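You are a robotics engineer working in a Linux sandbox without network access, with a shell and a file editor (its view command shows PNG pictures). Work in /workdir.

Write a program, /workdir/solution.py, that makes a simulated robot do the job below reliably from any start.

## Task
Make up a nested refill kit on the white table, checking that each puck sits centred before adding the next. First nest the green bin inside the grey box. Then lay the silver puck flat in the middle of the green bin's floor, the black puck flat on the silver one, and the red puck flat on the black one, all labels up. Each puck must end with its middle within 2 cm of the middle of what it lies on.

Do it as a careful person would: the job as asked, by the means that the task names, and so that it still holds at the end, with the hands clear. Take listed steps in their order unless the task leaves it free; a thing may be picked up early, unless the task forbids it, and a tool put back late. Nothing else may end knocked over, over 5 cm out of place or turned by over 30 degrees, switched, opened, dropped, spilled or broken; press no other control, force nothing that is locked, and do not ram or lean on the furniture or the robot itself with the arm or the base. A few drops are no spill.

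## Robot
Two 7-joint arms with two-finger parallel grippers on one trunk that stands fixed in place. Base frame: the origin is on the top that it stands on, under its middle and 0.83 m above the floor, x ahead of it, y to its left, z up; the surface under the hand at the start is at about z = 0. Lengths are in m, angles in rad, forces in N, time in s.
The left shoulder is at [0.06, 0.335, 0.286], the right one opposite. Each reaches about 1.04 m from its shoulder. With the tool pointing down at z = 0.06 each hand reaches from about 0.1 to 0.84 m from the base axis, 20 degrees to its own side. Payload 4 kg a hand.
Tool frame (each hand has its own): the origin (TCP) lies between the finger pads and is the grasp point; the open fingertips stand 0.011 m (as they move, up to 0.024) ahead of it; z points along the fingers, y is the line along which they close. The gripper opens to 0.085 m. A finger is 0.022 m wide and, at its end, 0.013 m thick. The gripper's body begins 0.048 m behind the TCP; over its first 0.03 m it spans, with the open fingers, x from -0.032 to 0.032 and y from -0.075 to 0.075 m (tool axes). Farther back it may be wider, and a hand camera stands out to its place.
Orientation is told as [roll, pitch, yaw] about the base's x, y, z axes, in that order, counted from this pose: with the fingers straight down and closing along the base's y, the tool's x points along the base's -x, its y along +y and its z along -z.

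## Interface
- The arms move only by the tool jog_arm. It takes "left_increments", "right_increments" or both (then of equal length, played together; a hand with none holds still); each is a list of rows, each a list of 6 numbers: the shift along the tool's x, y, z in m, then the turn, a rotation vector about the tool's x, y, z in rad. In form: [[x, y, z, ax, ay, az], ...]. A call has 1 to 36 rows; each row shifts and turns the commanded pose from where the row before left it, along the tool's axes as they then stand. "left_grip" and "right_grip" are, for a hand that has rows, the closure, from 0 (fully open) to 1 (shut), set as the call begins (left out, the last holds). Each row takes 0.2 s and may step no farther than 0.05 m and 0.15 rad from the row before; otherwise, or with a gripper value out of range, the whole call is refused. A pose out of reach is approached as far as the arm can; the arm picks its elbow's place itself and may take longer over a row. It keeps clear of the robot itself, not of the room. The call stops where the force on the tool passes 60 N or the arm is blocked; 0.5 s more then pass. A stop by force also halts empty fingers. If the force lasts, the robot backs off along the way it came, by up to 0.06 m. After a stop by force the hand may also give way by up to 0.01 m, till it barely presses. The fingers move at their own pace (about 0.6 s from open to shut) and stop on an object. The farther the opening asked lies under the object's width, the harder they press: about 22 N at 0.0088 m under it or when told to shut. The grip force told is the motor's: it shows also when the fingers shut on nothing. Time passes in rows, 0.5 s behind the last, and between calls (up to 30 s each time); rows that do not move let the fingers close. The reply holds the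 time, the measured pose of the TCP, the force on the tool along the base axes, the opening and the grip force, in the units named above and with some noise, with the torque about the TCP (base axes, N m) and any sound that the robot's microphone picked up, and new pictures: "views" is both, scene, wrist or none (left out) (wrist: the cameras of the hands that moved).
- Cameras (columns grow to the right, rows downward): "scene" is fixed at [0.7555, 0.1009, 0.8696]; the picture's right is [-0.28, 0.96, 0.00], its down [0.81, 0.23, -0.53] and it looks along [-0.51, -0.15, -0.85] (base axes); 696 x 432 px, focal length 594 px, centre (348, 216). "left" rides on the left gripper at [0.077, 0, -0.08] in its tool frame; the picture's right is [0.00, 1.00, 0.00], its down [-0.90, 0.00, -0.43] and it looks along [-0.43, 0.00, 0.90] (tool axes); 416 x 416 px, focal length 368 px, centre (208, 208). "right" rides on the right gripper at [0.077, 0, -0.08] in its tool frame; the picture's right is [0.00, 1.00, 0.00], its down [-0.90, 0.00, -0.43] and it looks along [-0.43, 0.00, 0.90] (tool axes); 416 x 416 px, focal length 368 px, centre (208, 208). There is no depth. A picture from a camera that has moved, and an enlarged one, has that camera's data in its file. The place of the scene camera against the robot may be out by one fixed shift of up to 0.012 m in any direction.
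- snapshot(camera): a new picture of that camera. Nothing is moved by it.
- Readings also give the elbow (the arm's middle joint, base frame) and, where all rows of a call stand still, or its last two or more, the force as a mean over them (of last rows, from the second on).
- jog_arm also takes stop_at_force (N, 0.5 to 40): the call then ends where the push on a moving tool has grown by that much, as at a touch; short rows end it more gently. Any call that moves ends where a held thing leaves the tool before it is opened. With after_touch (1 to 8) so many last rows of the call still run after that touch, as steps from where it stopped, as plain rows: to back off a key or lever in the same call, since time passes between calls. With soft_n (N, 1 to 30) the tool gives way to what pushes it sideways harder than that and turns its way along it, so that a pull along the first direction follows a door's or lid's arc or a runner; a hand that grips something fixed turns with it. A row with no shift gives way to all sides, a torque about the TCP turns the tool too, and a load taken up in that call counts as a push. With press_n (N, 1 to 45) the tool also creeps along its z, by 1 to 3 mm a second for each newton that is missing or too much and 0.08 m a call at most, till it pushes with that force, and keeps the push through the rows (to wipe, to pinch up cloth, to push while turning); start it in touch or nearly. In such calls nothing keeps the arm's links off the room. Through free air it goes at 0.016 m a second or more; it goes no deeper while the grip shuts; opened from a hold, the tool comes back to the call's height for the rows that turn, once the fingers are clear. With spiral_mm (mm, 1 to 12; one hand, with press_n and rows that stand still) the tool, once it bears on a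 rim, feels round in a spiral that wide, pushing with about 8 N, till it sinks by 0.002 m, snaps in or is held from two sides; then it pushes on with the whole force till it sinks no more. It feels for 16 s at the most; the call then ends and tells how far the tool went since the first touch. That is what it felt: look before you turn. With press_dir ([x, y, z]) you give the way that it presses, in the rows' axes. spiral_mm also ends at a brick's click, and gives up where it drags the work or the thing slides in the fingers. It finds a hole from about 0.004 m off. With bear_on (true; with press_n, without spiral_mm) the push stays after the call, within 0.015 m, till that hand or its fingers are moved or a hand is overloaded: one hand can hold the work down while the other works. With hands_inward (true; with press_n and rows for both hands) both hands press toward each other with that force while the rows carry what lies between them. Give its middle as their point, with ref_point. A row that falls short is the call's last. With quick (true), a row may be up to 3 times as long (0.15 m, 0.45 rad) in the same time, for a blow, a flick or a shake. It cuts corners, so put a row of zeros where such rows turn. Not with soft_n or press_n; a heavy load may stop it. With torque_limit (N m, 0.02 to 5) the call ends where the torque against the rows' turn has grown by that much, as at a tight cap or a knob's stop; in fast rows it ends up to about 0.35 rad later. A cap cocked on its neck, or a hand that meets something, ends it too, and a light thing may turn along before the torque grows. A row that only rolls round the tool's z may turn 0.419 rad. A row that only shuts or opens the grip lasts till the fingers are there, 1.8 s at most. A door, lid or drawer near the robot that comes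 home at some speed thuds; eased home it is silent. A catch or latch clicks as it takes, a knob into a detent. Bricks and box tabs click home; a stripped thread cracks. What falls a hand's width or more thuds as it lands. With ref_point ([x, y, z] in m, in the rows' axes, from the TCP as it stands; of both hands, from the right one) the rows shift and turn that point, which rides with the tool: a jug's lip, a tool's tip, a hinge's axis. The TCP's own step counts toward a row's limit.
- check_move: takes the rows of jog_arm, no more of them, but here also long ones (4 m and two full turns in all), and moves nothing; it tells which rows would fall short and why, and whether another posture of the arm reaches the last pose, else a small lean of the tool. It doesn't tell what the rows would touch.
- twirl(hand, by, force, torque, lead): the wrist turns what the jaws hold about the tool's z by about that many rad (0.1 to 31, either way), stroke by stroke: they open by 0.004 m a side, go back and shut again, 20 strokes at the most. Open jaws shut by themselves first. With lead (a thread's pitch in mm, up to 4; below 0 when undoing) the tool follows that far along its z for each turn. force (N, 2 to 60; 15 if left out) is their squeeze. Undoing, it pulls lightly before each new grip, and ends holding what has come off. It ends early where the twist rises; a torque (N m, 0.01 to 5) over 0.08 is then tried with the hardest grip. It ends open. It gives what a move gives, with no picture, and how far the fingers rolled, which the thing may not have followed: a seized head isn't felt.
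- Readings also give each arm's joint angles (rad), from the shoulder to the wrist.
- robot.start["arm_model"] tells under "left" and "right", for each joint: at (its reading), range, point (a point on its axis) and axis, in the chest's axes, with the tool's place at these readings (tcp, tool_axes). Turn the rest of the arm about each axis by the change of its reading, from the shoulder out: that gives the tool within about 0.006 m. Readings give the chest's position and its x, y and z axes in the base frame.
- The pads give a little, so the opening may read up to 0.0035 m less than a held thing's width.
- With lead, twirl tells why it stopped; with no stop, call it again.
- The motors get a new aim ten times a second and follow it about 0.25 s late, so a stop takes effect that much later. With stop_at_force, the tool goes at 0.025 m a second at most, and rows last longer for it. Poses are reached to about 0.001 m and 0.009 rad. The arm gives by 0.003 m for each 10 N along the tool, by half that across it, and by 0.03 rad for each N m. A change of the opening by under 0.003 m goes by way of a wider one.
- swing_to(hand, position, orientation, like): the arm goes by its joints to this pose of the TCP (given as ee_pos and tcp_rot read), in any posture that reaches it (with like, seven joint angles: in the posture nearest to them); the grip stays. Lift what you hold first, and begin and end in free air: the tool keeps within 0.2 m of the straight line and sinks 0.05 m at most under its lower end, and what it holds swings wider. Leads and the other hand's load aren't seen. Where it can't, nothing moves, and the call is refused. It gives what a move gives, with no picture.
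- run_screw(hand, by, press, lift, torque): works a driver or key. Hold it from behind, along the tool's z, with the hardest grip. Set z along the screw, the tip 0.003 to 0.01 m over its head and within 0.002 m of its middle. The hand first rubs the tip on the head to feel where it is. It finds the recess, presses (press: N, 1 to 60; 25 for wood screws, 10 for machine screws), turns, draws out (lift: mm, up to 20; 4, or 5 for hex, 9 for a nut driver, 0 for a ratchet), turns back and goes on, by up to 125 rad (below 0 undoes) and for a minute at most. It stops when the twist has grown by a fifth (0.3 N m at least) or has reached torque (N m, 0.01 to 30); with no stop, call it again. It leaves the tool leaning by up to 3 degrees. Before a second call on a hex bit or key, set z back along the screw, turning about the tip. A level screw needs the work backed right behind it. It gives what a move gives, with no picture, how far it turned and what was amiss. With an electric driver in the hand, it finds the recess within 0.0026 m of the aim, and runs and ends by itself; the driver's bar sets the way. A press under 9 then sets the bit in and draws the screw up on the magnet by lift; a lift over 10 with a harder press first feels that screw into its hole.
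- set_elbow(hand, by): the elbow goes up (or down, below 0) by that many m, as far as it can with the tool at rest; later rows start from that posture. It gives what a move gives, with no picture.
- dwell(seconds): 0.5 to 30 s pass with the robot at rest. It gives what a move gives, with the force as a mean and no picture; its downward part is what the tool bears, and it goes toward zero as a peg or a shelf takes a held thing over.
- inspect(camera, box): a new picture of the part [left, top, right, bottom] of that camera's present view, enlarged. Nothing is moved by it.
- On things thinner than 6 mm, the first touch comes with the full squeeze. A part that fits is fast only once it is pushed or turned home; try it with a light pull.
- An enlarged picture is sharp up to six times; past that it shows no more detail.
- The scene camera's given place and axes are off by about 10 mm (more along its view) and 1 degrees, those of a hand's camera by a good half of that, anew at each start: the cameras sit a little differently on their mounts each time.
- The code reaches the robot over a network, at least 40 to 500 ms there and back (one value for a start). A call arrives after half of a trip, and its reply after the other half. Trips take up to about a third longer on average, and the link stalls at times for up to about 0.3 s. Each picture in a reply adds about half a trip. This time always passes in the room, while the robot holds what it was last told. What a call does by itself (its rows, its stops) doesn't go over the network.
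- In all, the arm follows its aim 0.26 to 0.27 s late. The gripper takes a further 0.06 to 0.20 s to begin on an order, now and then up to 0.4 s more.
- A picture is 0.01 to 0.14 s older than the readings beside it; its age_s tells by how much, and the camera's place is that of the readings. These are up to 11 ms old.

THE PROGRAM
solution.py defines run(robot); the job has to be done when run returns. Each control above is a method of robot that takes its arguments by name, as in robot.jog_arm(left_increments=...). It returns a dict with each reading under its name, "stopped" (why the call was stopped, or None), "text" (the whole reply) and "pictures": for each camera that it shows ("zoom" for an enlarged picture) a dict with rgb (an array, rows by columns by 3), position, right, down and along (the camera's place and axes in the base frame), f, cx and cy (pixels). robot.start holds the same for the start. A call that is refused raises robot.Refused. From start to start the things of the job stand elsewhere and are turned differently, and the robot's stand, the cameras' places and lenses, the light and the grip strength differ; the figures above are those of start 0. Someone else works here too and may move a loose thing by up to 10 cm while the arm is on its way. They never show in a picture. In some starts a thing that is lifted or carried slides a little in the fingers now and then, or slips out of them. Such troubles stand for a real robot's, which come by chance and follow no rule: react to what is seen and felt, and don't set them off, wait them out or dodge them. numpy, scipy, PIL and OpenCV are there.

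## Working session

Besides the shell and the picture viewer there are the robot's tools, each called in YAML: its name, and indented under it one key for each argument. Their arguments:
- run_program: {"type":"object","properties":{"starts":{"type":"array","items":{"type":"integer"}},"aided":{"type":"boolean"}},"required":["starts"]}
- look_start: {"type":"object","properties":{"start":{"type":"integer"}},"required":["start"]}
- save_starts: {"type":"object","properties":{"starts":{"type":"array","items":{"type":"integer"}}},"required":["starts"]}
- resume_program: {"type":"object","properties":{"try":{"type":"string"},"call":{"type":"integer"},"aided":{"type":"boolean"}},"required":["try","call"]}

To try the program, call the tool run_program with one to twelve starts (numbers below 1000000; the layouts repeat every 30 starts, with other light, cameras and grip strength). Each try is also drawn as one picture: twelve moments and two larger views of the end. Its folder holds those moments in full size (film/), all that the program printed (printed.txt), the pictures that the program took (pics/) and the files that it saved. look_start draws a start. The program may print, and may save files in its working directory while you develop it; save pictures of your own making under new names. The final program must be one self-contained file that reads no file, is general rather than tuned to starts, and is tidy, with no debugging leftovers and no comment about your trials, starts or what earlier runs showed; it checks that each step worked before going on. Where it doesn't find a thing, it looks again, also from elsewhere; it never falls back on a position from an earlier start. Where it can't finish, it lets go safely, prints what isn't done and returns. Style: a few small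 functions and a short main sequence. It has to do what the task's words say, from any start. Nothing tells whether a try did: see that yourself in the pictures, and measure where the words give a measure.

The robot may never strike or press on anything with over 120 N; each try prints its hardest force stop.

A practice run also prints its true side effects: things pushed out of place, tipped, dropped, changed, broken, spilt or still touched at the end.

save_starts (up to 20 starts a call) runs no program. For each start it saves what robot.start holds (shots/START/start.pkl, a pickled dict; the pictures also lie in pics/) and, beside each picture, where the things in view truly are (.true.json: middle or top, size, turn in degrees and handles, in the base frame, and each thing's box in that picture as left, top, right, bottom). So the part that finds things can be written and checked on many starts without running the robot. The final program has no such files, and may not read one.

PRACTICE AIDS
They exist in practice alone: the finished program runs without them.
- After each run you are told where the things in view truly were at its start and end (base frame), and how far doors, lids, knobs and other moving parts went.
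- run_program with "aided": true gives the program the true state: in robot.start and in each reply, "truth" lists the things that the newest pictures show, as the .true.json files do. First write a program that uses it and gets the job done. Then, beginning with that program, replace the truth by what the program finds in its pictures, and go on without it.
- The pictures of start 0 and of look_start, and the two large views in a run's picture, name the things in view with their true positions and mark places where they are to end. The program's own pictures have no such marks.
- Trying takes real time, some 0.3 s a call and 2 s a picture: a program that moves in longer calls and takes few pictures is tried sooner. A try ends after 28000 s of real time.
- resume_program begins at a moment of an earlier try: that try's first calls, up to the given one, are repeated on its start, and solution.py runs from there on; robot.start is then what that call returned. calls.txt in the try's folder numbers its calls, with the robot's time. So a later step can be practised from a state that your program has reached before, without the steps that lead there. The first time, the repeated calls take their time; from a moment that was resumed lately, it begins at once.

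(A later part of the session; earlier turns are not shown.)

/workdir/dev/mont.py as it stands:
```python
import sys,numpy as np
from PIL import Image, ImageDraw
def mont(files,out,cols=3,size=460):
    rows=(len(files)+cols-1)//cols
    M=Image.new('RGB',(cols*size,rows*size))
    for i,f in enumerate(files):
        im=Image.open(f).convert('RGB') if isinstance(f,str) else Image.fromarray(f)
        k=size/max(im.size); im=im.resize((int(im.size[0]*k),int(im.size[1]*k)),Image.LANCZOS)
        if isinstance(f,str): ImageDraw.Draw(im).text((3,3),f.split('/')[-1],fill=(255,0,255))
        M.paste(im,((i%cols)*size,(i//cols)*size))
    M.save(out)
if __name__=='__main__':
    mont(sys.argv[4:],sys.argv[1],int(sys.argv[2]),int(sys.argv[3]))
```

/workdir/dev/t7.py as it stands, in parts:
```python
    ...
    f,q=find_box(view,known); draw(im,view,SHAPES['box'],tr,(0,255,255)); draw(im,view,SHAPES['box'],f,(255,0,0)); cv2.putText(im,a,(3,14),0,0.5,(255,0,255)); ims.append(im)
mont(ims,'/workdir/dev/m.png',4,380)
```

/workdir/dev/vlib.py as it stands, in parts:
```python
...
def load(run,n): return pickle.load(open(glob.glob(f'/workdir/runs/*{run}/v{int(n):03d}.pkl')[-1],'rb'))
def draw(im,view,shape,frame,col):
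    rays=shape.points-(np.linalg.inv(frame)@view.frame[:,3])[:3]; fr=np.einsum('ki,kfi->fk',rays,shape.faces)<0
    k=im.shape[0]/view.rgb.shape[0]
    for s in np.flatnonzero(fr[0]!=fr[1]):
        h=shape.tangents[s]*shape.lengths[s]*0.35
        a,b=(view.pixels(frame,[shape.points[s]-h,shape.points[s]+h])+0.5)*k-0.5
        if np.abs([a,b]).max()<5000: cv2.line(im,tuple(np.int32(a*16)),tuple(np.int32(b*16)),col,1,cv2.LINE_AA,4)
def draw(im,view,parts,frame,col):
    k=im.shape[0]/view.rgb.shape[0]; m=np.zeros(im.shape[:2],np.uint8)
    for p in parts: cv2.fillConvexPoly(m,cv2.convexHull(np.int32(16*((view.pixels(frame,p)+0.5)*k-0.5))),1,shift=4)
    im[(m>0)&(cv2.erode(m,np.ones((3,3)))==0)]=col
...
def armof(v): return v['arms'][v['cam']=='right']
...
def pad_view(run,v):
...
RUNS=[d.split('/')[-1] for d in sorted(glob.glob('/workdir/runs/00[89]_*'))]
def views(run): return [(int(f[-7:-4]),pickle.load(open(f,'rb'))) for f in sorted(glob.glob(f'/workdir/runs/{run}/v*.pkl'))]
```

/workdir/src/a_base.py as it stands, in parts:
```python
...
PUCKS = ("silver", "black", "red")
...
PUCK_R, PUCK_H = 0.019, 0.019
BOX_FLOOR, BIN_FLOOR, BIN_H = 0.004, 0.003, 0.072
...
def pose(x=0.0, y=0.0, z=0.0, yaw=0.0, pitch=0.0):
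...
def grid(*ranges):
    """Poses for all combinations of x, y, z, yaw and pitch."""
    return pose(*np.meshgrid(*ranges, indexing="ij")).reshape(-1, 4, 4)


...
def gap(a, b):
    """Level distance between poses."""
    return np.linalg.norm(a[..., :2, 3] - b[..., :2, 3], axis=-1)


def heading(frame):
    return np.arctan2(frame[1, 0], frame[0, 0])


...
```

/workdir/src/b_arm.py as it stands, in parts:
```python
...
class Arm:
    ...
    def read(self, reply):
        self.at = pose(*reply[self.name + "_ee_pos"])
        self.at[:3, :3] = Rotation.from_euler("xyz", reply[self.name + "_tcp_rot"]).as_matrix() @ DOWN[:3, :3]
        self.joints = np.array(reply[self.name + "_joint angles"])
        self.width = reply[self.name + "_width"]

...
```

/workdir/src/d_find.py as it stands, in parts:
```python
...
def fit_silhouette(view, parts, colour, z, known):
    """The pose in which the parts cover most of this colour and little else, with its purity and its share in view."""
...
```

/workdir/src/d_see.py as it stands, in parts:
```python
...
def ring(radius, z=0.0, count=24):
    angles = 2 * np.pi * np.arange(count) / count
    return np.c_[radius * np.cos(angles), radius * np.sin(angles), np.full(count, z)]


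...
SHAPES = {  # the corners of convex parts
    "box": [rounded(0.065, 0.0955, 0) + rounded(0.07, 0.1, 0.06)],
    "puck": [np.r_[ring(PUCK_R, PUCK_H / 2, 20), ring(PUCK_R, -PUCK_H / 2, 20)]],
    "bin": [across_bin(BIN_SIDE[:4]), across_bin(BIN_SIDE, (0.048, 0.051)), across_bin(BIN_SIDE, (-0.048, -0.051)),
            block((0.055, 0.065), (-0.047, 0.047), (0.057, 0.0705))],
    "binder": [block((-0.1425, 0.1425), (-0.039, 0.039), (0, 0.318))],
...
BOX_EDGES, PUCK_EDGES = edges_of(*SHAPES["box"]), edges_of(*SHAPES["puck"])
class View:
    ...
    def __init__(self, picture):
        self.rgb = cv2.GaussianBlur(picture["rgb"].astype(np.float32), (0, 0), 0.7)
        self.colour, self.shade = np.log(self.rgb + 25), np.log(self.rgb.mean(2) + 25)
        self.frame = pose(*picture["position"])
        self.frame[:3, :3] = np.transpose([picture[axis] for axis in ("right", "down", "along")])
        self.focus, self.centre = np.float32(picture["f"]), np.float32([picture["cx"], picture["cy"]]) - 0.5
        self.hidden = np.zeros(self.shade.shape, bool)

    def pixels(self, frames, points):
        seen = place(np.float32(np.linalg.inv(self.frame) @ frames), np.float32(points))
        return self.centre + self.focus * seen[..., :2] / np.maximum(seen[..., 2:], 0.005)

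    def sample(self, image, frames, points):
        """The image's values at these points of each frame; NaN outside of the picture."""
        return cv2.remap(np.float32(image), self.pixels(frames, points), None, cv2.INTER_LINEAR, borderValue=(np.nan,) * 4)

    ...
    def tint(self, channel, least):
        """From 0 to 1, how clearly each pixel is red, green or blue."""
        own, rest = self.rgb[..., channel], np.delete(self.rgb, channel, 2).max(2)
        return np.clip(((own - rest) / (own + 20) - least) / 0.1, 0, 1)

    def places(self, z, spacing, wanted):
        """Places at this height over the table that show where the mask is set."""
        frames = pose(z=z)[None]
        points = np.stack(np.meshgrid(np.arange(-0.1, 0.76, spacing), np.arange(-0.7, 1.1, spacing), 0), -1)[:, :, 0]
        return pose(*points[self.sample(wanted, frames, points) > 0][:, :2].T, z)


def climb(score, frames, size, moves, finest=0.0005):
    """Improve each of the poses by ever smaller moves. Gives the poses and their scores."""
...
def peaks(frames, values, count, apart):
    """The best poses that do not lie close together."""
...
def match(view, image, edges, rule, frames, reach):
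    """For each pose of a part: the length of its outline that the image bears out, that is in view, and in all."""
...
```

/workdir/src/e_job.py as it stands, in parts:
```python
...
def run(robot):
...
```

```bash
cd /workdir; export OMP_NUM_THREADS=1 OPENBLAS_NUM_THREADS=1; cat > dev/t9.py <<'E'
exec(open('/workdir/dev/vlib.py').read())
from multiprocessing import Pool
def blue(view):
    t=np.uint8((view.tint(2,0.15)>0.5)&~view.hidden); t=cv2.morphologyEx(t,cv2.MORPH_OPEN,np.ones((5,5)))
    labels,n=ndimage.label(t); out=np.zeros(t.shape,np.float32)
    if n: cv2.fillConvexPoly(out,cv2.convexHull(cv2.findNonZero(np.uint8(labels==1+np.bincount(labels.ravel())[1:].argmax()))),1)
    return out
def job(run):
    L=[]
    for n,v in views(run)[:5]:
        tr=v['known'].get('binder',v['out'].get('binder'))
        view=pad_view(run,v)
        f,pur,share,px=fit_silhouette(view,SHAPES['binder'],blue(view),0,None)
        if f is None: continue
        if tr is None: L.append(f'{run[9:]}:{n} ?? p{pur:.2f} s{share:.2f}'); continue
        a=(np.degrees(heading(f)-heading(tr))+90)%180-90; e=(f-tr)[:2,3]*1000
        L.append(f"{run[9:]}:{n} p{pur:.2f} s{share:.2f} e {e[0]:.0f} {e[1]:.0f} {a:.0f}")
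    return ' | '.join(L)
with Pool(2) as p: print('\n'.join(p.map(job,RUNS)))
E
time python dev/t9.py
```

```text
0:2 p0.99 s0.11 e 1 13 3 | 0:3 p0.98 s0.61 e 7 10 2 | 0:4 p0.57 s0.05 e -8 -56 -29
1:2 p0.77 s0.16 e 9 10 4 | 1:3 p0.97 s0.47 e 2 29 13 | 1:4 p0.93 s0.00 e -100 -102 -88
26:2 p0.99 s0.08 e 1 9 3 | 26:3 p0.99 s0.50 e 8 11 3 | 26:4 p0.58 s0.09 e -8 65 29
32:2 p0.99 s0.06 e 3 7 2 | 32:3 p0.98 s0.45 e 6 7 3 | 32:4 p0.94 s0.04 e 2 -3 0
33:2 p0.99 s0.06 e 4 6 2 | 33:3 p0.98 s0.43 e 15 11 3 | 33:4 p0.84 s0.02 e -44 -75 -61
35:2 p0.88 s0.19 e 11 12 3 | 35:3 p0.79 s0.26 e 149 143 27 | 35:4 p0.96 s0.01 e -105 -107 -90
37:2 ?? p0.99 s0.15 | 37:3 p0.99 s0.56 e 5 5 3 | 37:4 p0.95 s0.06 e 8 0 0
38:2 p0.78 s0.03 e -153 49 -29 | 38:3 p0.98 s0.45 e 8 7 2 | 38:4 p0.94 s0.04 e 1 -5 0
41:1 ?? p0.00 s0.00 | 41:3 ?? p0.97 s0.02 | 41:4 ?? p0.98 s0.03
42:2 p0.93 s0.21 e 2 10 3 | 42:3 p0.96 s0.55 e 8 4 0 | 42:4 p0.80 s0.02 e -52 -91 -62
47:2 p0.99 s0.06 e -0 5 2 | 47:3 p0.99 s0.54 e 6 7 3 | 47:4 p0.55 s0.11 e -6 67 30
48:2 p0.71 s0.15 e -7 14 6 | 48:3 p0.91 s0.52 e -3 23 13 | 48:4 p0.94 s0.00 e -104 -119 -90
54:1 ?? p0.71 s0.01 | 54:3 ?? p0.99 s0.03 | 54:4 ?? p0.96 s0.04
real	0m15.451s
user	0m27.885s
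sys	0m0.527s
```

```bash
cd /workdir; export OMP_NUM_THREADS=1 OPENBLAS_NUM_THREADS=1; cat > dev/t10.py <<'E'
exec(open('/workdir/dev/t9.py').read().split('def job')[0])
ims=[]
for a in sys.argv[1:]:
    run,n=a.split(':'); run='start'+run; n=int(n)
    v=load(run,n); view=pad_view(run,v); im=v['pic']['rgb'].copy(); tr=v['out'].get('binder',v['known'].get('binder'))
    f,*q=fit_silhouette(view,SHAPES['binder'],blue(view),0,None); draw(im,view,SHAPES['binder'],tr,(0,255,255)); draw(im,view,SHAPES['binder'],f,(255,0,0)); cv2.putText(im,a,(3,14),0,0.5,(255,0,255)); ims.append(im)
    ims.append(np.uint8(np.dstack([view.tint(2,0.15),blue(view),view.tint(2,0.03)])*255))
mont(ims,'/workdir/dev/m.png',4,330)
E
python dev/t10.py 35:3 1:3 48:3 0:4 26:3 48:2
```

```text
Traceback (most recent call last):
  File "/workdir/dev/t10.py", line 6, in <module>
    f,*q=fit_silhouette(view,SHAPES['binder'],blue(view),0,None); draw(im,view,SHAPES['binder'],tr,(0,255,255)); draw(im,view,SHAPES['binder'],f,(255,0,0)); cv2.putText(im,a,(3,14),0,0.5,(255,0,255)); ims.append(im)
                                                                                                                 ~~~~^^^^^^^^^^^^^^^^^^^^^^^^^^^^^^^^^^^^^^
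  File "<string>", line 16, in draw
  File "sol", line 359, in pixels
ValueError: matmul: Input operand 1 does not have enough dimensions (has 0, gufunc core with signature (n?,k),(k,m?)->(n?,m?) requires 1)
```

View /workdir/dev/m.png

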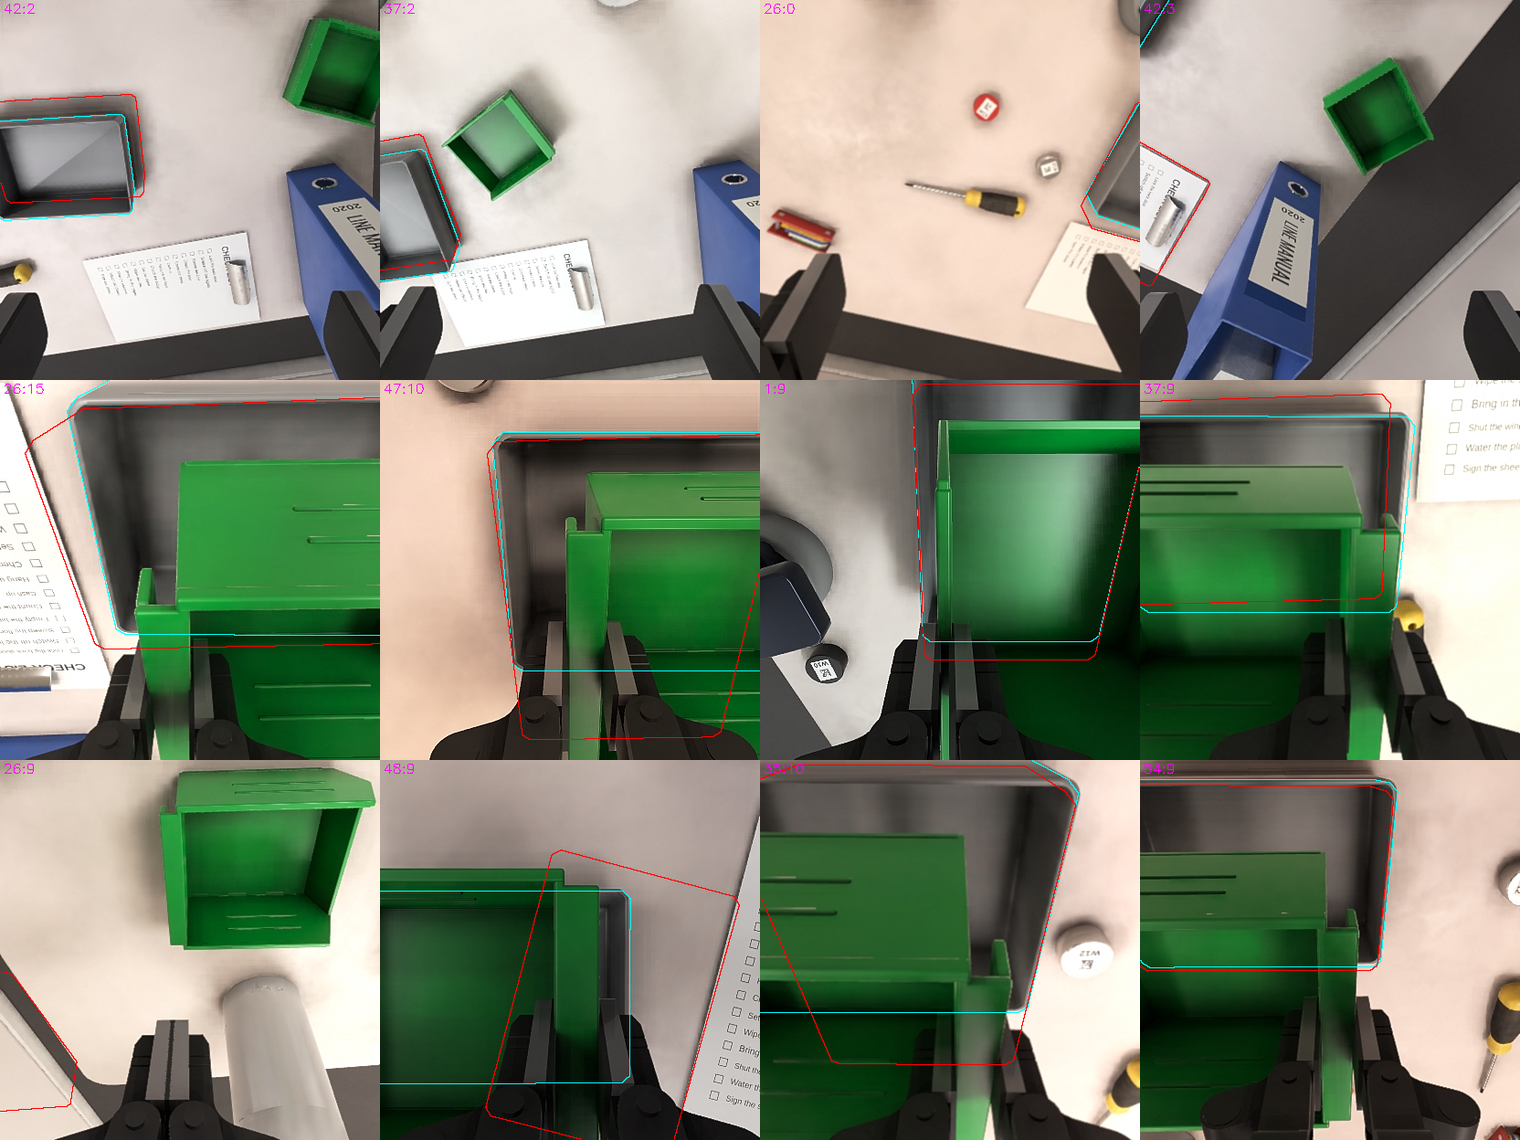

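```bash
cd /workdir; export OMP_NUM_THREADS=1 OPENBLAS_NUM_THREADS=1; sed -i "s/tr=v\['out'\].get('binder',v\['known'\].get('binder'))/tr=load(run,8)['known']['binder']/; s/draw(im,view,SHAPES\['binder'\],f,(255,0,0));/f is None or draw(im,view,SHAPES['binder'],f,(255,0,0));/" dev/t10.py; python dev/t10.py 35:3 1:3 48:3 0:4 26:3 48:2
```

```text
(no output)
```

View /workdir/dev/m.png

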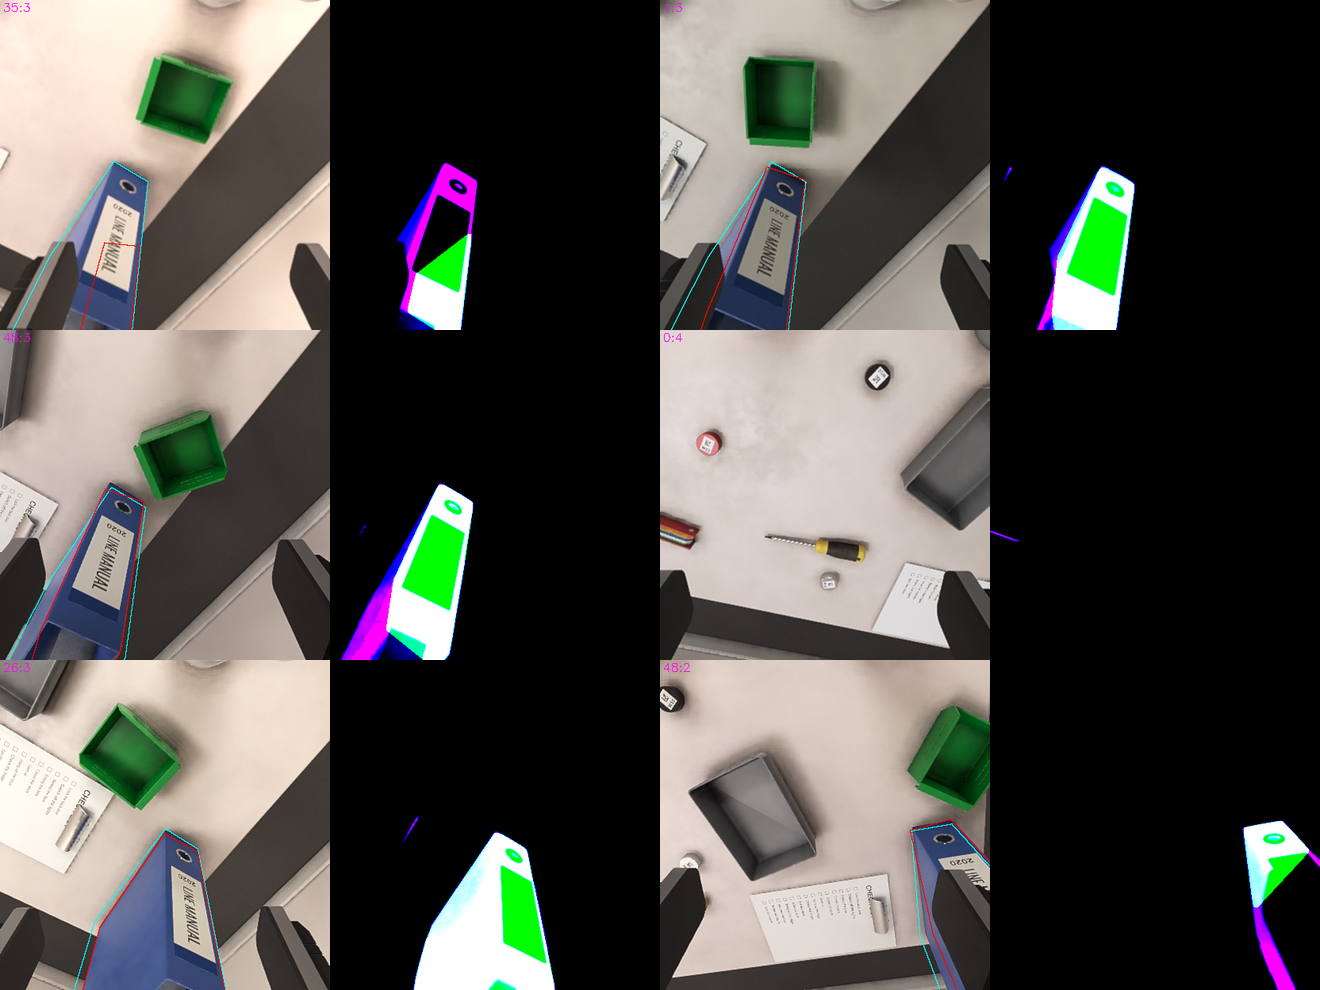

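```bash
cd /workdir; export OMP_NUM_THREADS=1 OPENBLAS_NUM_THREADS=1; python - <<'E'
s=open('src/d_see.py').read()
s=s.replace('''        self.rgb = cv2.GaussianBlur(picture["rgb"].astype(np.float32), (0, 0), 0.7)
''','''        rgb = cv2.GaussianBlur(picture["rgb"].astype(np.float32), (0, 0), 0.7)
        pale = rgb[(rgb.min(2) > np.maximum(0.7 * rgb.max(2), 90))]
        white = np.median(pale, 0) if len(pale) > 5000 else np.ones(3, np.float32)
        self.rgb = rgb * white.mean() / white
''')
open('src/d_see.py','w').write(s)
s=open('dev/t9.py').read()
s=s.replace("view.tint(2,0.15)>0.5","view.tint(2,0.02)>0.5").replace("labels,n=ndimage.label(t);","labels,n=ndimage.label(cv2.dilate(t,np.ones((31,31)))); labels*=t;").replace("tr=v['known'].get('binder',v['out'].get('binder'))","tr=load(run,8)['known'].get('binder')")
open('dev/t9.py','w').write(s)
E
python dev/t9.py
cat > dev/t11.py <<'E'
exec(open('/workdir/dev/vlib.py').read())
from multiprocessing import Pool
def slides(size): return grid((0,-size,size),(0,-size,size),0,0,0)
def cands(view,things):
    image=np.where(view.hidden[...,None],np.nan,view.colour)
    edge=cv2.morphologyEx(view.colour,cv2.MORPH_GRADIENT,np.ones((3,3))).max(2)>0.08
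    busy=cv2.dilate(np.uint8(edge&~view.hidden),np.ones((int(0.03*view.focus/view.frame[2,3]),)*2))
    def score(frames,reach):
        found,_,whole=match(view,image,PUCK_EDGES,different,frames,reach); return found/whole
    seeds=[view.places(PUCK_H/2,0.004,busy)]
    if 'bin' in things: seeds+=[things['bin']@grid(*[np.arange(-0.036,0.037,0.004)]*2,BIN_FLOOR+(k+0.5)*PUCK_H,0,0) for k in range(3)]
    F=np.concatenate([peaks(s,score(s,0.002),c,0.012) for s,c in zip(seeds,(12,2,2,2)) if len(s)]+[np.zeros((0,4,4))])
    if not len(F): return [],[],0
    F,val=climb(score,F,0.002,slides,0.0003)
    return F,score(F,0.001),len(seeds[0])
def feats(view,f):
    rim=view.sample(view.rgb,f[None],ring(0.0167,PUCK_H/2))[0]
    inner=view.sample(view.rgb,f[None],np.concatenate([ring(r,PUCK_H/2,n) for r,n in((0.002,6),(0.004,12),(0.006,18),(0.008,24))]))[0]
    around=view.sample(view.rgb,f[None],ring(0.032,0))[0]
    red=view.sample(view.tint(0,0.15),f[None],ring(0.0167,PUCK_H/2))[0]
    return dict(body=np.nanmedian(rim,0),bodysd=np.nanpercentile(rim.mean(1),[15,85]),inner=np.nanpercentile(inner.min(1),[10,50,85]),around=np.nanpercentile(around.mean(1),70),red=np.nanmean(red),vis=np.isfinite(rim[:,0]).mean())
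def job(run):
    L=[]
    for n,v in views(run):
        if v['cam']=='scene' or v['held']: continue
        view=pad_view(run,v); t=time.time(); th={**v['known'],**v['out']}
        if n<5: th.pop('bin',None)
        F,val,ns=cands(view,th); t=time.time()-t
        tr={k:v['out'][k] for k in PUCKS if k in v['out']}
        tr={k:f for k,f in tr.items() if not any(gap(f,g)<0.02 and g[2,3]>f[2,3]+0.01 for g in tr.values())}
        vis={k:match(view,np.where(view.hidden[...,None],np.nan,view.colour),PUCK_EDGES,different,f[None],0.001)[:,0] for k,f in tr.items()}
        L.append(dict(run=run,n=n,t=t,ns=ns,z=armof(v)[0][2,3],T=armof(v)[0],cam=view.frame,tr=tr,tilt={k:v['out'][k+'_tilt'] for k in tr},vis=vis,F=F,val=val,feat=[feats(view,f) for f in F]))
    return L
if __name__=='__main__':
    import warnings; warnings.simplefilter('ignore')
    with Pool(2) as p: R=sum(p.map(job,RUNS),[])
    pickle.dump(R,open('/workdir/dev/pk.pkl','wb')); print(len(R),np.mean([r['t'] for r in R]),np.max([r['t'] for r in R]))
E
time python dev/t11.py
```

```text
0:2 p0.99 s0.11 e -2 10 3 | 0:3 p0.99 s0.63 e -2 6 3 | 0:4 p0.98 s0.08 e -4 -1 0
1:2 p0.94 s0.18 e 6 4 2 | 1:3 p0.99 s0.42 e 4 3 0 | 1:4 p0.94 s0.00 e -105 -101 -90
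26:2 p0.99 s0.08 e -2 6 3 | 26:3 p0.99 s0.52 e 1 7 3 | 26:4 p0.98 s0.08 e 1 3 0
32:2 p0.99 s0.06 e 1 5 2 | 32:3 p0.99 s0.46 e 0 3 2 | 32:4 p0.97 s0.04 e -1 -2 0
33:2 p0.99 s0.06 e -1 0 0 | 33:3 p0.99 s0.46 e 3 5 2 | 33:4 p0.98 s0.04 e 5 3 0
35:2 p0.97 s0.21 e 1 6 2 | 35:3 p0.98 s0.38 e -1 1 0 | 35:4 p0.94 s0.01 e -100 -103 -86
37:2 p0.99 s0.15 e -2 -1 2 | 37:3 p0.99 s0.57 e 2 2 2 | 37:4 p0.99 s0.07 e 5 1 0
38:2 p0.79 s0.03 e -104 96 -90 | 38:3 p0.99 s0.47 e -1 2 2 | 38:4 p0.98 s0.04 e -1 -4 0
41:1 p0.57 s0.03 e -500 -1553 3 | 41:3 p0.93 s0.02 e -101 -13 9 | 41:4 p0.99 s0.03 e -0 3 0
42:2 p0.99 s0.22 e -3 7 3 | 42:3 p0.97 s0.56 e 2 2 0 | 42:4 p0.80 s0.02 e -54 -91 -62
47:2 p1.00 s0.06 e -3 3 2 | 47:3 p0.99 s0.55 e 1 3 2 | 47:4 p0.99 s0.10 e 3 2 0
48:2 p0.86 s0.15 e -8 8 3 | 48:3 p0.98 s0.48 e -8 -7 0 | 48:4 p0.93 s0.00 e -106 -117 -90
54:1 ?? p0.52 s0.02 | 54:3 ?? p0.99 s0.04 | 54:4 ?? p0.99 s0.04
334 0.24812205394584977 1.6246013641357422
real	1m35.716s
user	2m57.815s
sys	0m1.054s
```

```bash
cd /workdir; export OMP_NUM_THREADS=1 OPENBLAS_NUM_THREADS=1; cat > dev/t12.py <<'E'
exec(open('/workdir/dev/vlib.py').read())
R=pickle.load(open('/workdir/dev/pk.pkl','rb'))
def fs(f): return f"body{np.int32(np.nan_to_num(f['body']))} in{np.int32(np.nan_to_num(f['inner']))} ar{f['around']:.0f} red{f['red']:.1f}".replace('  ',' ')
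TP=[];FN=[];FP=[]
for r in R:
    used=set(); tag=f"{r['run'][9:]}:{r['n']} z{r['z']:.2f}"
    def ang(a,b):
        a=a[:3,3]-r['cam'][:3,3]; b=b[:3,3]-r['cam'][:3,3]; return np.linalg.norm(a/np.linalg.norm(a)-b/np.linalg.norm(b))*np.linalg.norm(a)
    for k,f in r['tr'].items():
        near=[i for i,g in enumerate(r['F']) if ang(f,g)<0.028]; used|=set(near)
        share=r['vis'][k][1]/r['vis'][k][2]
        if share<0.85: continue
        if not near: FN.append((tag,k,'none',round(gap(r['T'],f),2))); continue
        i=max(near,key=lambda i:r['val'][i]); e=(r['F'][i]-f)[:3,3]*1000
        (TP if abs(e[2])<9 and np.hypot(*e[:2])<(20 if r['z']>0.4 else 8) else FN).append((tag,k,r['val'][i],np.round(e),r['feat'][i],r['tilt'][k],gap(r['T'],f),r['T'][:3,:3].T@e,f[2,3]))
    FP+=[(r['val'][i],tag,r['F'][i][:3,3],r['feat'][i]) for i in range(len(r['F'])) if i not in used]
print(len(TP),len(FN))
for x in FN: print('FN',x[0],x[1],*( (round(x[2],2),x[3],fs(x[4]),x[5],round(x[6],2)) if x[2]!='none' else x[2:]))
for x in sorted(TP,key=lambda x:x[2])[:22]: print('TP',x[0],x[1],round(x[2],2),x[3],fs(x[4]),x[5],round(x[6],2))
for x in sorted(FP,key=lambda x:-x[0])[:22]: print('FP',round(x[0],2),x[1],np.round(x[2],3),fs(x[3]))
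for k in PUCKS:
  for lo,hi in ((0,0.05),(0.05,0.12),(0.12,0.2),(0.4,1)):
    E=np.array([x[7] for x in TP if x[1]==k and lo<float(x[0].split('z')[1])<=hi and (x[6]<0.05 or lo>0.3)])
    if len(E): print(k,lo,len(E),np.round(E.mean(0),1),np.round(E.std(0),1),np.round(np.abs(E).max(0),1))
E
python dev/t12.py
```

```text
253 9
FN 26:2 z0.43 silver none 0.28
FN 26:18 z0.15 silver 0.63 [-6.  7.  0.] body[159 160 160] in[188 227 229] ar207 red0.0 0 0.0
FN 35:12 z0.21 silver none 0.11
FN 38:1 z0.43 silver none 0.13
FN 41:36 z0.10 red none 0.23
FN 42:1 z0.43 silver none 0.2
FN 47:0 z0.43 silver none 0.28
FN 47:15 z0.15 silver 0.67 [-8.  2.  0.] body[159 152 147] in[128 160 228] ar204 red0.0 0 0.05
FN 48:13 z0.15 silver 0.62 [-3.  9.  0.] body[129 130 129] in[127 199 220] ar187 red0.0 0 0.0
TP 42:15 z0.03 silver 0.54 [-5. -2.  0.] body[119 118 115] in[ 76 167 182] ar143 red0.0 0 0.0
TP 47:17 z0.09 silver 0.59 [-3. -1.  0.] body[169 167 163] in[114 183 227] ar196 red0.0 0 0.0
TP 41:26 z0.03 silver 0.61 [-5.  2.  0.] body[92 89 87] in[ 87 152 179] ar150 red0.0 0 0.0
TP 47:18 z0.02 silver 0.62 [-6.  0.  0.] body[147 140 134] in[ 57 119 184] ar176 red0.0 0 0.0
TP 1:15 z0.03 silver 0.63 [2. 6. 0.] body[92 90 89] in[ 53 152 183] ar141 red0.0 0 0.0
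TP 48:18 z0.15 silver 0.67 [-1.  2.  0.] body[187 196 199] in[106 209 218] ar186 red0.0 0 0.0
TP 37:19 z0.03 silver 0.67 [-1.  1.  0.] body[148 155 155] in[ 74 167 177] ar197 red0.0 0 0.0
TP 38:14 z0.10 silver 0.7 [ 1. -1.  0.] body[95 96 95] in[ 99 199 202] ar167 red0.0 0 0.0
TP 0:17 z0.10 silver 0.71 [2. 0. 0.] body[126 130 126] in[109 195 199] ar167 red0.0 0 0.0
TP 37:18 z0.10 silver 0.72 [-0.  2.  0.] body[144 148 146] in[117 210 221] ar212 red0.0 0 0.0
TP 37:14 z0.10 silver 0.72 [1. 2. 0.] body[157 160 158] in[122 214 235] ar208 red0.0 0 0.0
TP 38:13 z0.15 silver 0.72 [-5. -2.  0.] body[120 119 118] in[107 212 214] ar177 red0.0 0 0.0
TP 26:0 z0.43 silver 0.73 [-6.  0.  0.] body[165 160 158] in[173 206 225] ar210 red0.0 0 0.2
TP 48:19 z0.09 silver 0.74 [-0.  2.  0.] body[165 173 175] in[ 91 200 206] ar180 red0.0 0 0.0
TP 54:13 z0.15 silver 0.74 [-1.  3.  0.] body[191 197 198] in[126 214 221] ar197 red0.0 0 0.01
TP 48:14 z0.15 silver 0.74 [-0.  2.  0.] body[139 143 143] in[ 95 205 210] ar184 red0.0 0 0.0
TP 26:19 z0.15 silver 0.75 [0. 1. 0.] body[172 175 175] in[163 216 229] ar214 red0.0 0 0.0
TP 38:15 z0.03 silver 0.76 [ 1. -1.  0.] body[90 91 89] in[ 65 186 194] ar153 red0.0 0 0.0
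TP 48:15 z0.09 silver 0.76 [1. 2. 0.] body[122 127 126] in[ 85 175 185] ar167 red0.0 0 0.0
TP 48:2 z0.43 silver 0.76 [-12.   2.   0.] body[170 172 175] in[ 99 196 217] ar203 red0.0 0 0.38
TP 26:20 z0.10 silver 0.77 [1. 2. 0.] body[137 137 135] in[138 194 212] ar200 red0.0 0 0.0
TP 37:16 z0.15 silver 0.78 [-1.  1.  0.] body[210 220 225] in[164 228 236] ar227 red0.0 0 0.05
FP 0.97 38:2 z0.43 [ 0.345 -0.058  0.01 ] body[94 79 56] in[36 45 73] ar180 red0.0
FP 0.97 38:2 z0.43 [ 0.345 -0.058  0.01 ] body[94 79 56] in[36 45 73] ar180 red0.0
FP 0.97 48:31 z0.15 [ 0.564 -0.475  0.01 ] body[95 65 64] in[ 32 79 125] ar160 red0.5
FP 0.97 41:0 z0.43 [ 0.466 -0.218  0.01 ] body[182 127 84] in[40 65 93] ar153 red0.6
FP 0.97 26:2 z0.43 [ 0.346 -0.06   0.01 ] body[150 131 90] in[ 60 81 126] ar241 red0.0
FP 0.97 41:0 z0.43 [ 0.48  -0.233  0.01 ] body[186 127 68] in[ 38 62 151] ar167 red0.8
FP 0.97 37:1 z0.43 [ 0.41  -0.666  0.01 ] body[196 124 87] in[42 46 53] ar172 red0.7
FP 0.97 41:0 z0.43 [ 0.477 -0.194  0.01 ] body[176 121 78] in[33 44 68] ar144 red0.7
FP 0.96 41:48 z0.15 [0.56  0.033 0.01 ] body[130 55 47] in[ 58 77 111] ar83 red0.7
FP 0.96 47:1 z0.43 [ 0.414 -0.616  0.01 ] body[194 109 61] in[39 43 48] ar169 red0.7
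FP 0.96 47:1 z0.43 [ 0.414 -0.616  0.01 ] body[194 109 61] in[39 43 48] ar169 red0.7
FP 0.96 54:0 z0.43 [ 0.474 -0.194  0.01 ] body[165 104 60] in[33 50 80] ar177 red0.8
FP 0.96 33:1 z0.43 [ 0.47  -0.605  0.01 ] body[149 94 42] in[28 31 59] ar116 red0.7
FP 0.95 32:1 z0.43 [ 0.46  -0.596  0.01 ] body[168 113 73] in[33 35 54] ar131 red0.7
FP 0.95 0:1 z0.43 [ 0.416 -0.667  0.01 ] body[151 100 67] in[29 33 38] ar134 red0.7
FP 0.95 54:1 z0.43 [ 0.477 -0.245  0.01 ] body[174 113 70] in[ 50 67 134] ar192 red0.9
FP 0.95 41:1 z0.43 [ 0.478 -0.25   0.01 ] body[186 127 70] in[ 50 83 168] ar174 red0.7
FP 0.95 0:0 z0.43 [ 0.51  -0.423  0.01 ] body[136 94 74] in[ 80 109 182] ar181 red0.5
FP 0.95 0:0 z0.43 [ 0.51  -0.423  0.01 ] body[136 94 74] in[ 80 109 182] ar181 red0.5
FP 0.95 54:2 z0.43 [0.557 0.029 0.01 ] body[170 117 87] in[106 135 202] ar205 red0.6
FP 0.95 41:0 z0.43 [ 0.488 -0.259  0.01 ] body[181 131 80] in[ 60 125 167] ar161 red0.6
FP 0.95 48:31 z0.15 [ 0.556 -0.463  0.01 ] body[81 43 41] in[40 70 95] ar101 red0.7
silver 0 14 [ 1.4  0.2 -0. ] [1.6 2.7 0.1] [6.4 5.8 0.4]
silver 0.05 17 [ 1.6 -0.4 -0. ] [0.7 0.8 0.2] [3.2 1.7 0.7]
silver 0.12 31 [ 0.5 -0.4  1.6] [1.7 1.3 2.9] [3.5 5.2 7. ]
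silver 0.4 20 [ 3.7 -0.3 -0. ] [5.7 2.7 0. ] [13.9  6.   0. ]
black 0 13 [ 0.9 -0.  -0.1] [0.5 0.4 0.2] [1.6 0.8 0.5]
black 0.05 13 [ 1.1 -0.3 -0.3] [0.7 0.7 0.5] [2.9 1.4 1.3]
black 0.12 26 [ 1.1 -0.2 -0.3] [0.9 0.7 0.5] [3.3 1.9 1.5]
black 0.4 13 [ 3.  -0.9 -0. ] [3.4 3.1 0. ] [11.   6.8  0. ]
red 0 17 [ 1.2 -0.  -0.2] [0.6 0.3 0.4] [2.5 0.5 1.4]
red 0.05 18 [ 1.1 -0.2 -0.3] [0.7 0.5 0.5] [2.9 1.2 1.9]
red 0.12 32 [ 1.  -0.3 -0.2] [0.9 0.7 0.5] [3.4 2.2 1.6]
red 0.4 22 [ 1.9 -0.9  0. ] [3.4 2.7 0. ] [9.8 5.6 0. ]
```

```bash
cd /workdir; export OMP_NUM_THREADS=1 OPENBLAS_NUM_THREADS=1; cat > dev/t13.py <<'E'
exec(open('/workdir/dev/vlib.py').read())
R=pickle.load(open('/workdir/dev/pk.pkl','rb'))
ims=[]
for r in R:
    k=sys.argv[1]
    if k not in r['tr'] or r['vis'][k][1]/r['vis'][k][2]<0.85 or not eval(sys.argv[2]): continue
    v=load(r['run'],r['n']); view=pad_view(r['run'],v); f=r['tr'][k]
    c=view.pixels(f,[[0,0,0]])[0]; rad=0.036*view.focus/np.linalg.norm(f[:3,3]-view.frame[:3,3]); S=126
    M=np.float32([[S/2/rad,0,S/2-c[0]*S/2/rad],[0,S/2/rad,S/2-c[1]*S/2/rad]])
    im=cv2.warpAffine(v['pic']['rgb'],M,(S,S),flags=cv2.INTER_CUBIC); cv2.putText(im,f"{r['run'][9:]}:{r['n']}",(2,10),0,0.38,(255,0,255)); ims.append(im)
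print(len(ims)); mont(ims[:108],'/workdir/dev/m.png',12,126)
E
python dev/t13.py silver True
```

```text
92
```

View /workdir/dev/m.png

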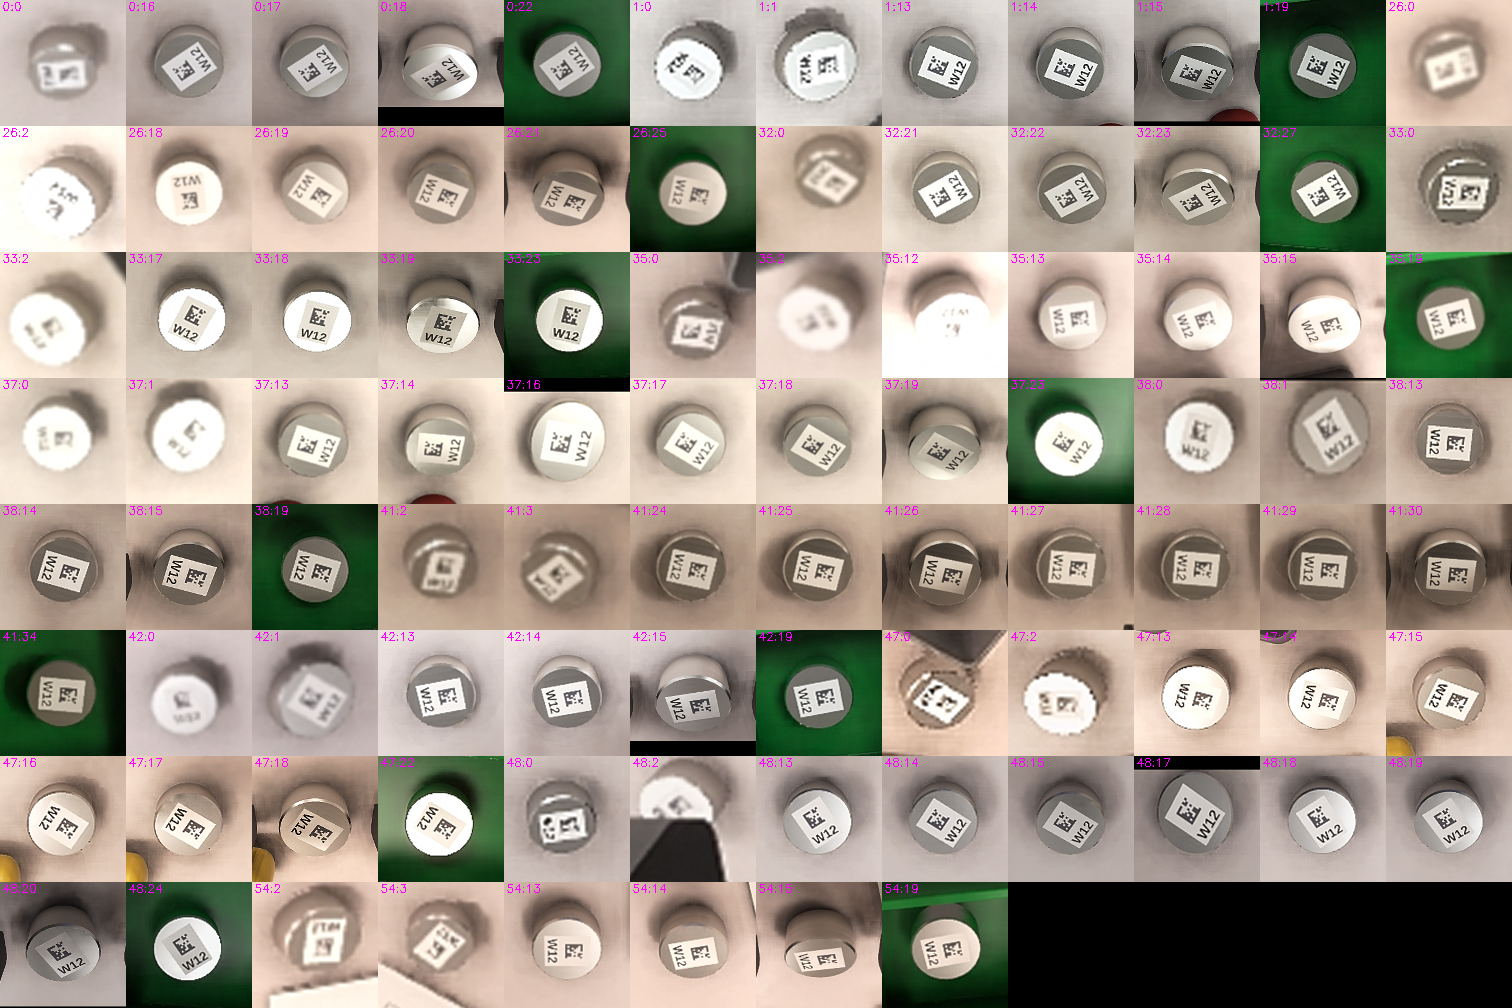

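```bash
cd /workdir; export OMP_NUM_THREADS=1 OPENBLAS_NUM_THREADS=1; cat > dev/t14.py <<'E'
exec(open('/workdir/dev/vlib.py').read())
R=pickle.load(open('/workdir/dev/pk.pkl','rb'))
g=np.arange(-0.025,0.025,0.0002)+0.0001; P=np.stack(np.meshgrid(g,-g,PUCK_H/2),-1).reshape(-1,3)
acc={k:[] for k in PUCKS}
for r in R:
    if not 0.05<r['z']<0.12: continue
    v=load(r['run'],r['n']); view=pad_view(r['run'],v)
    for k,f in r['tr'].items():
        if gap(f,r['T'])>0.02 or r['tilt'][k]>5: continue
        i=np.argmin(gap(r['F'],f)); F=r['F'][i]
        yaw=min((x for x in v['truth'] if x['name']=='puck'),key=lambda x:np.linalg.norm(f[:3,3]-x['centre']))['yaw']
        px=view.pixels(F@pose(yaw=np.radians(yaw)),P).reshape(250,250,2)
        acc[k].append(cv2.remap(v['pic']['rgb'],px,None,cv2.INTER_CUBIC))
ims=[]
for k in PUCKS:
    ims+=acc[k][:10:2]+[np.uint8(np.mean(acc[k],0))]
    im=ims[-1]
    for t in range(0,250,25): im[t,::4]=(0,0,255); im[::4,t]=(0,0,255)
mont(ims,'/workdir/dev/m.png',6,250)
E
python dev/t14.py
```

```text
(no output)
```

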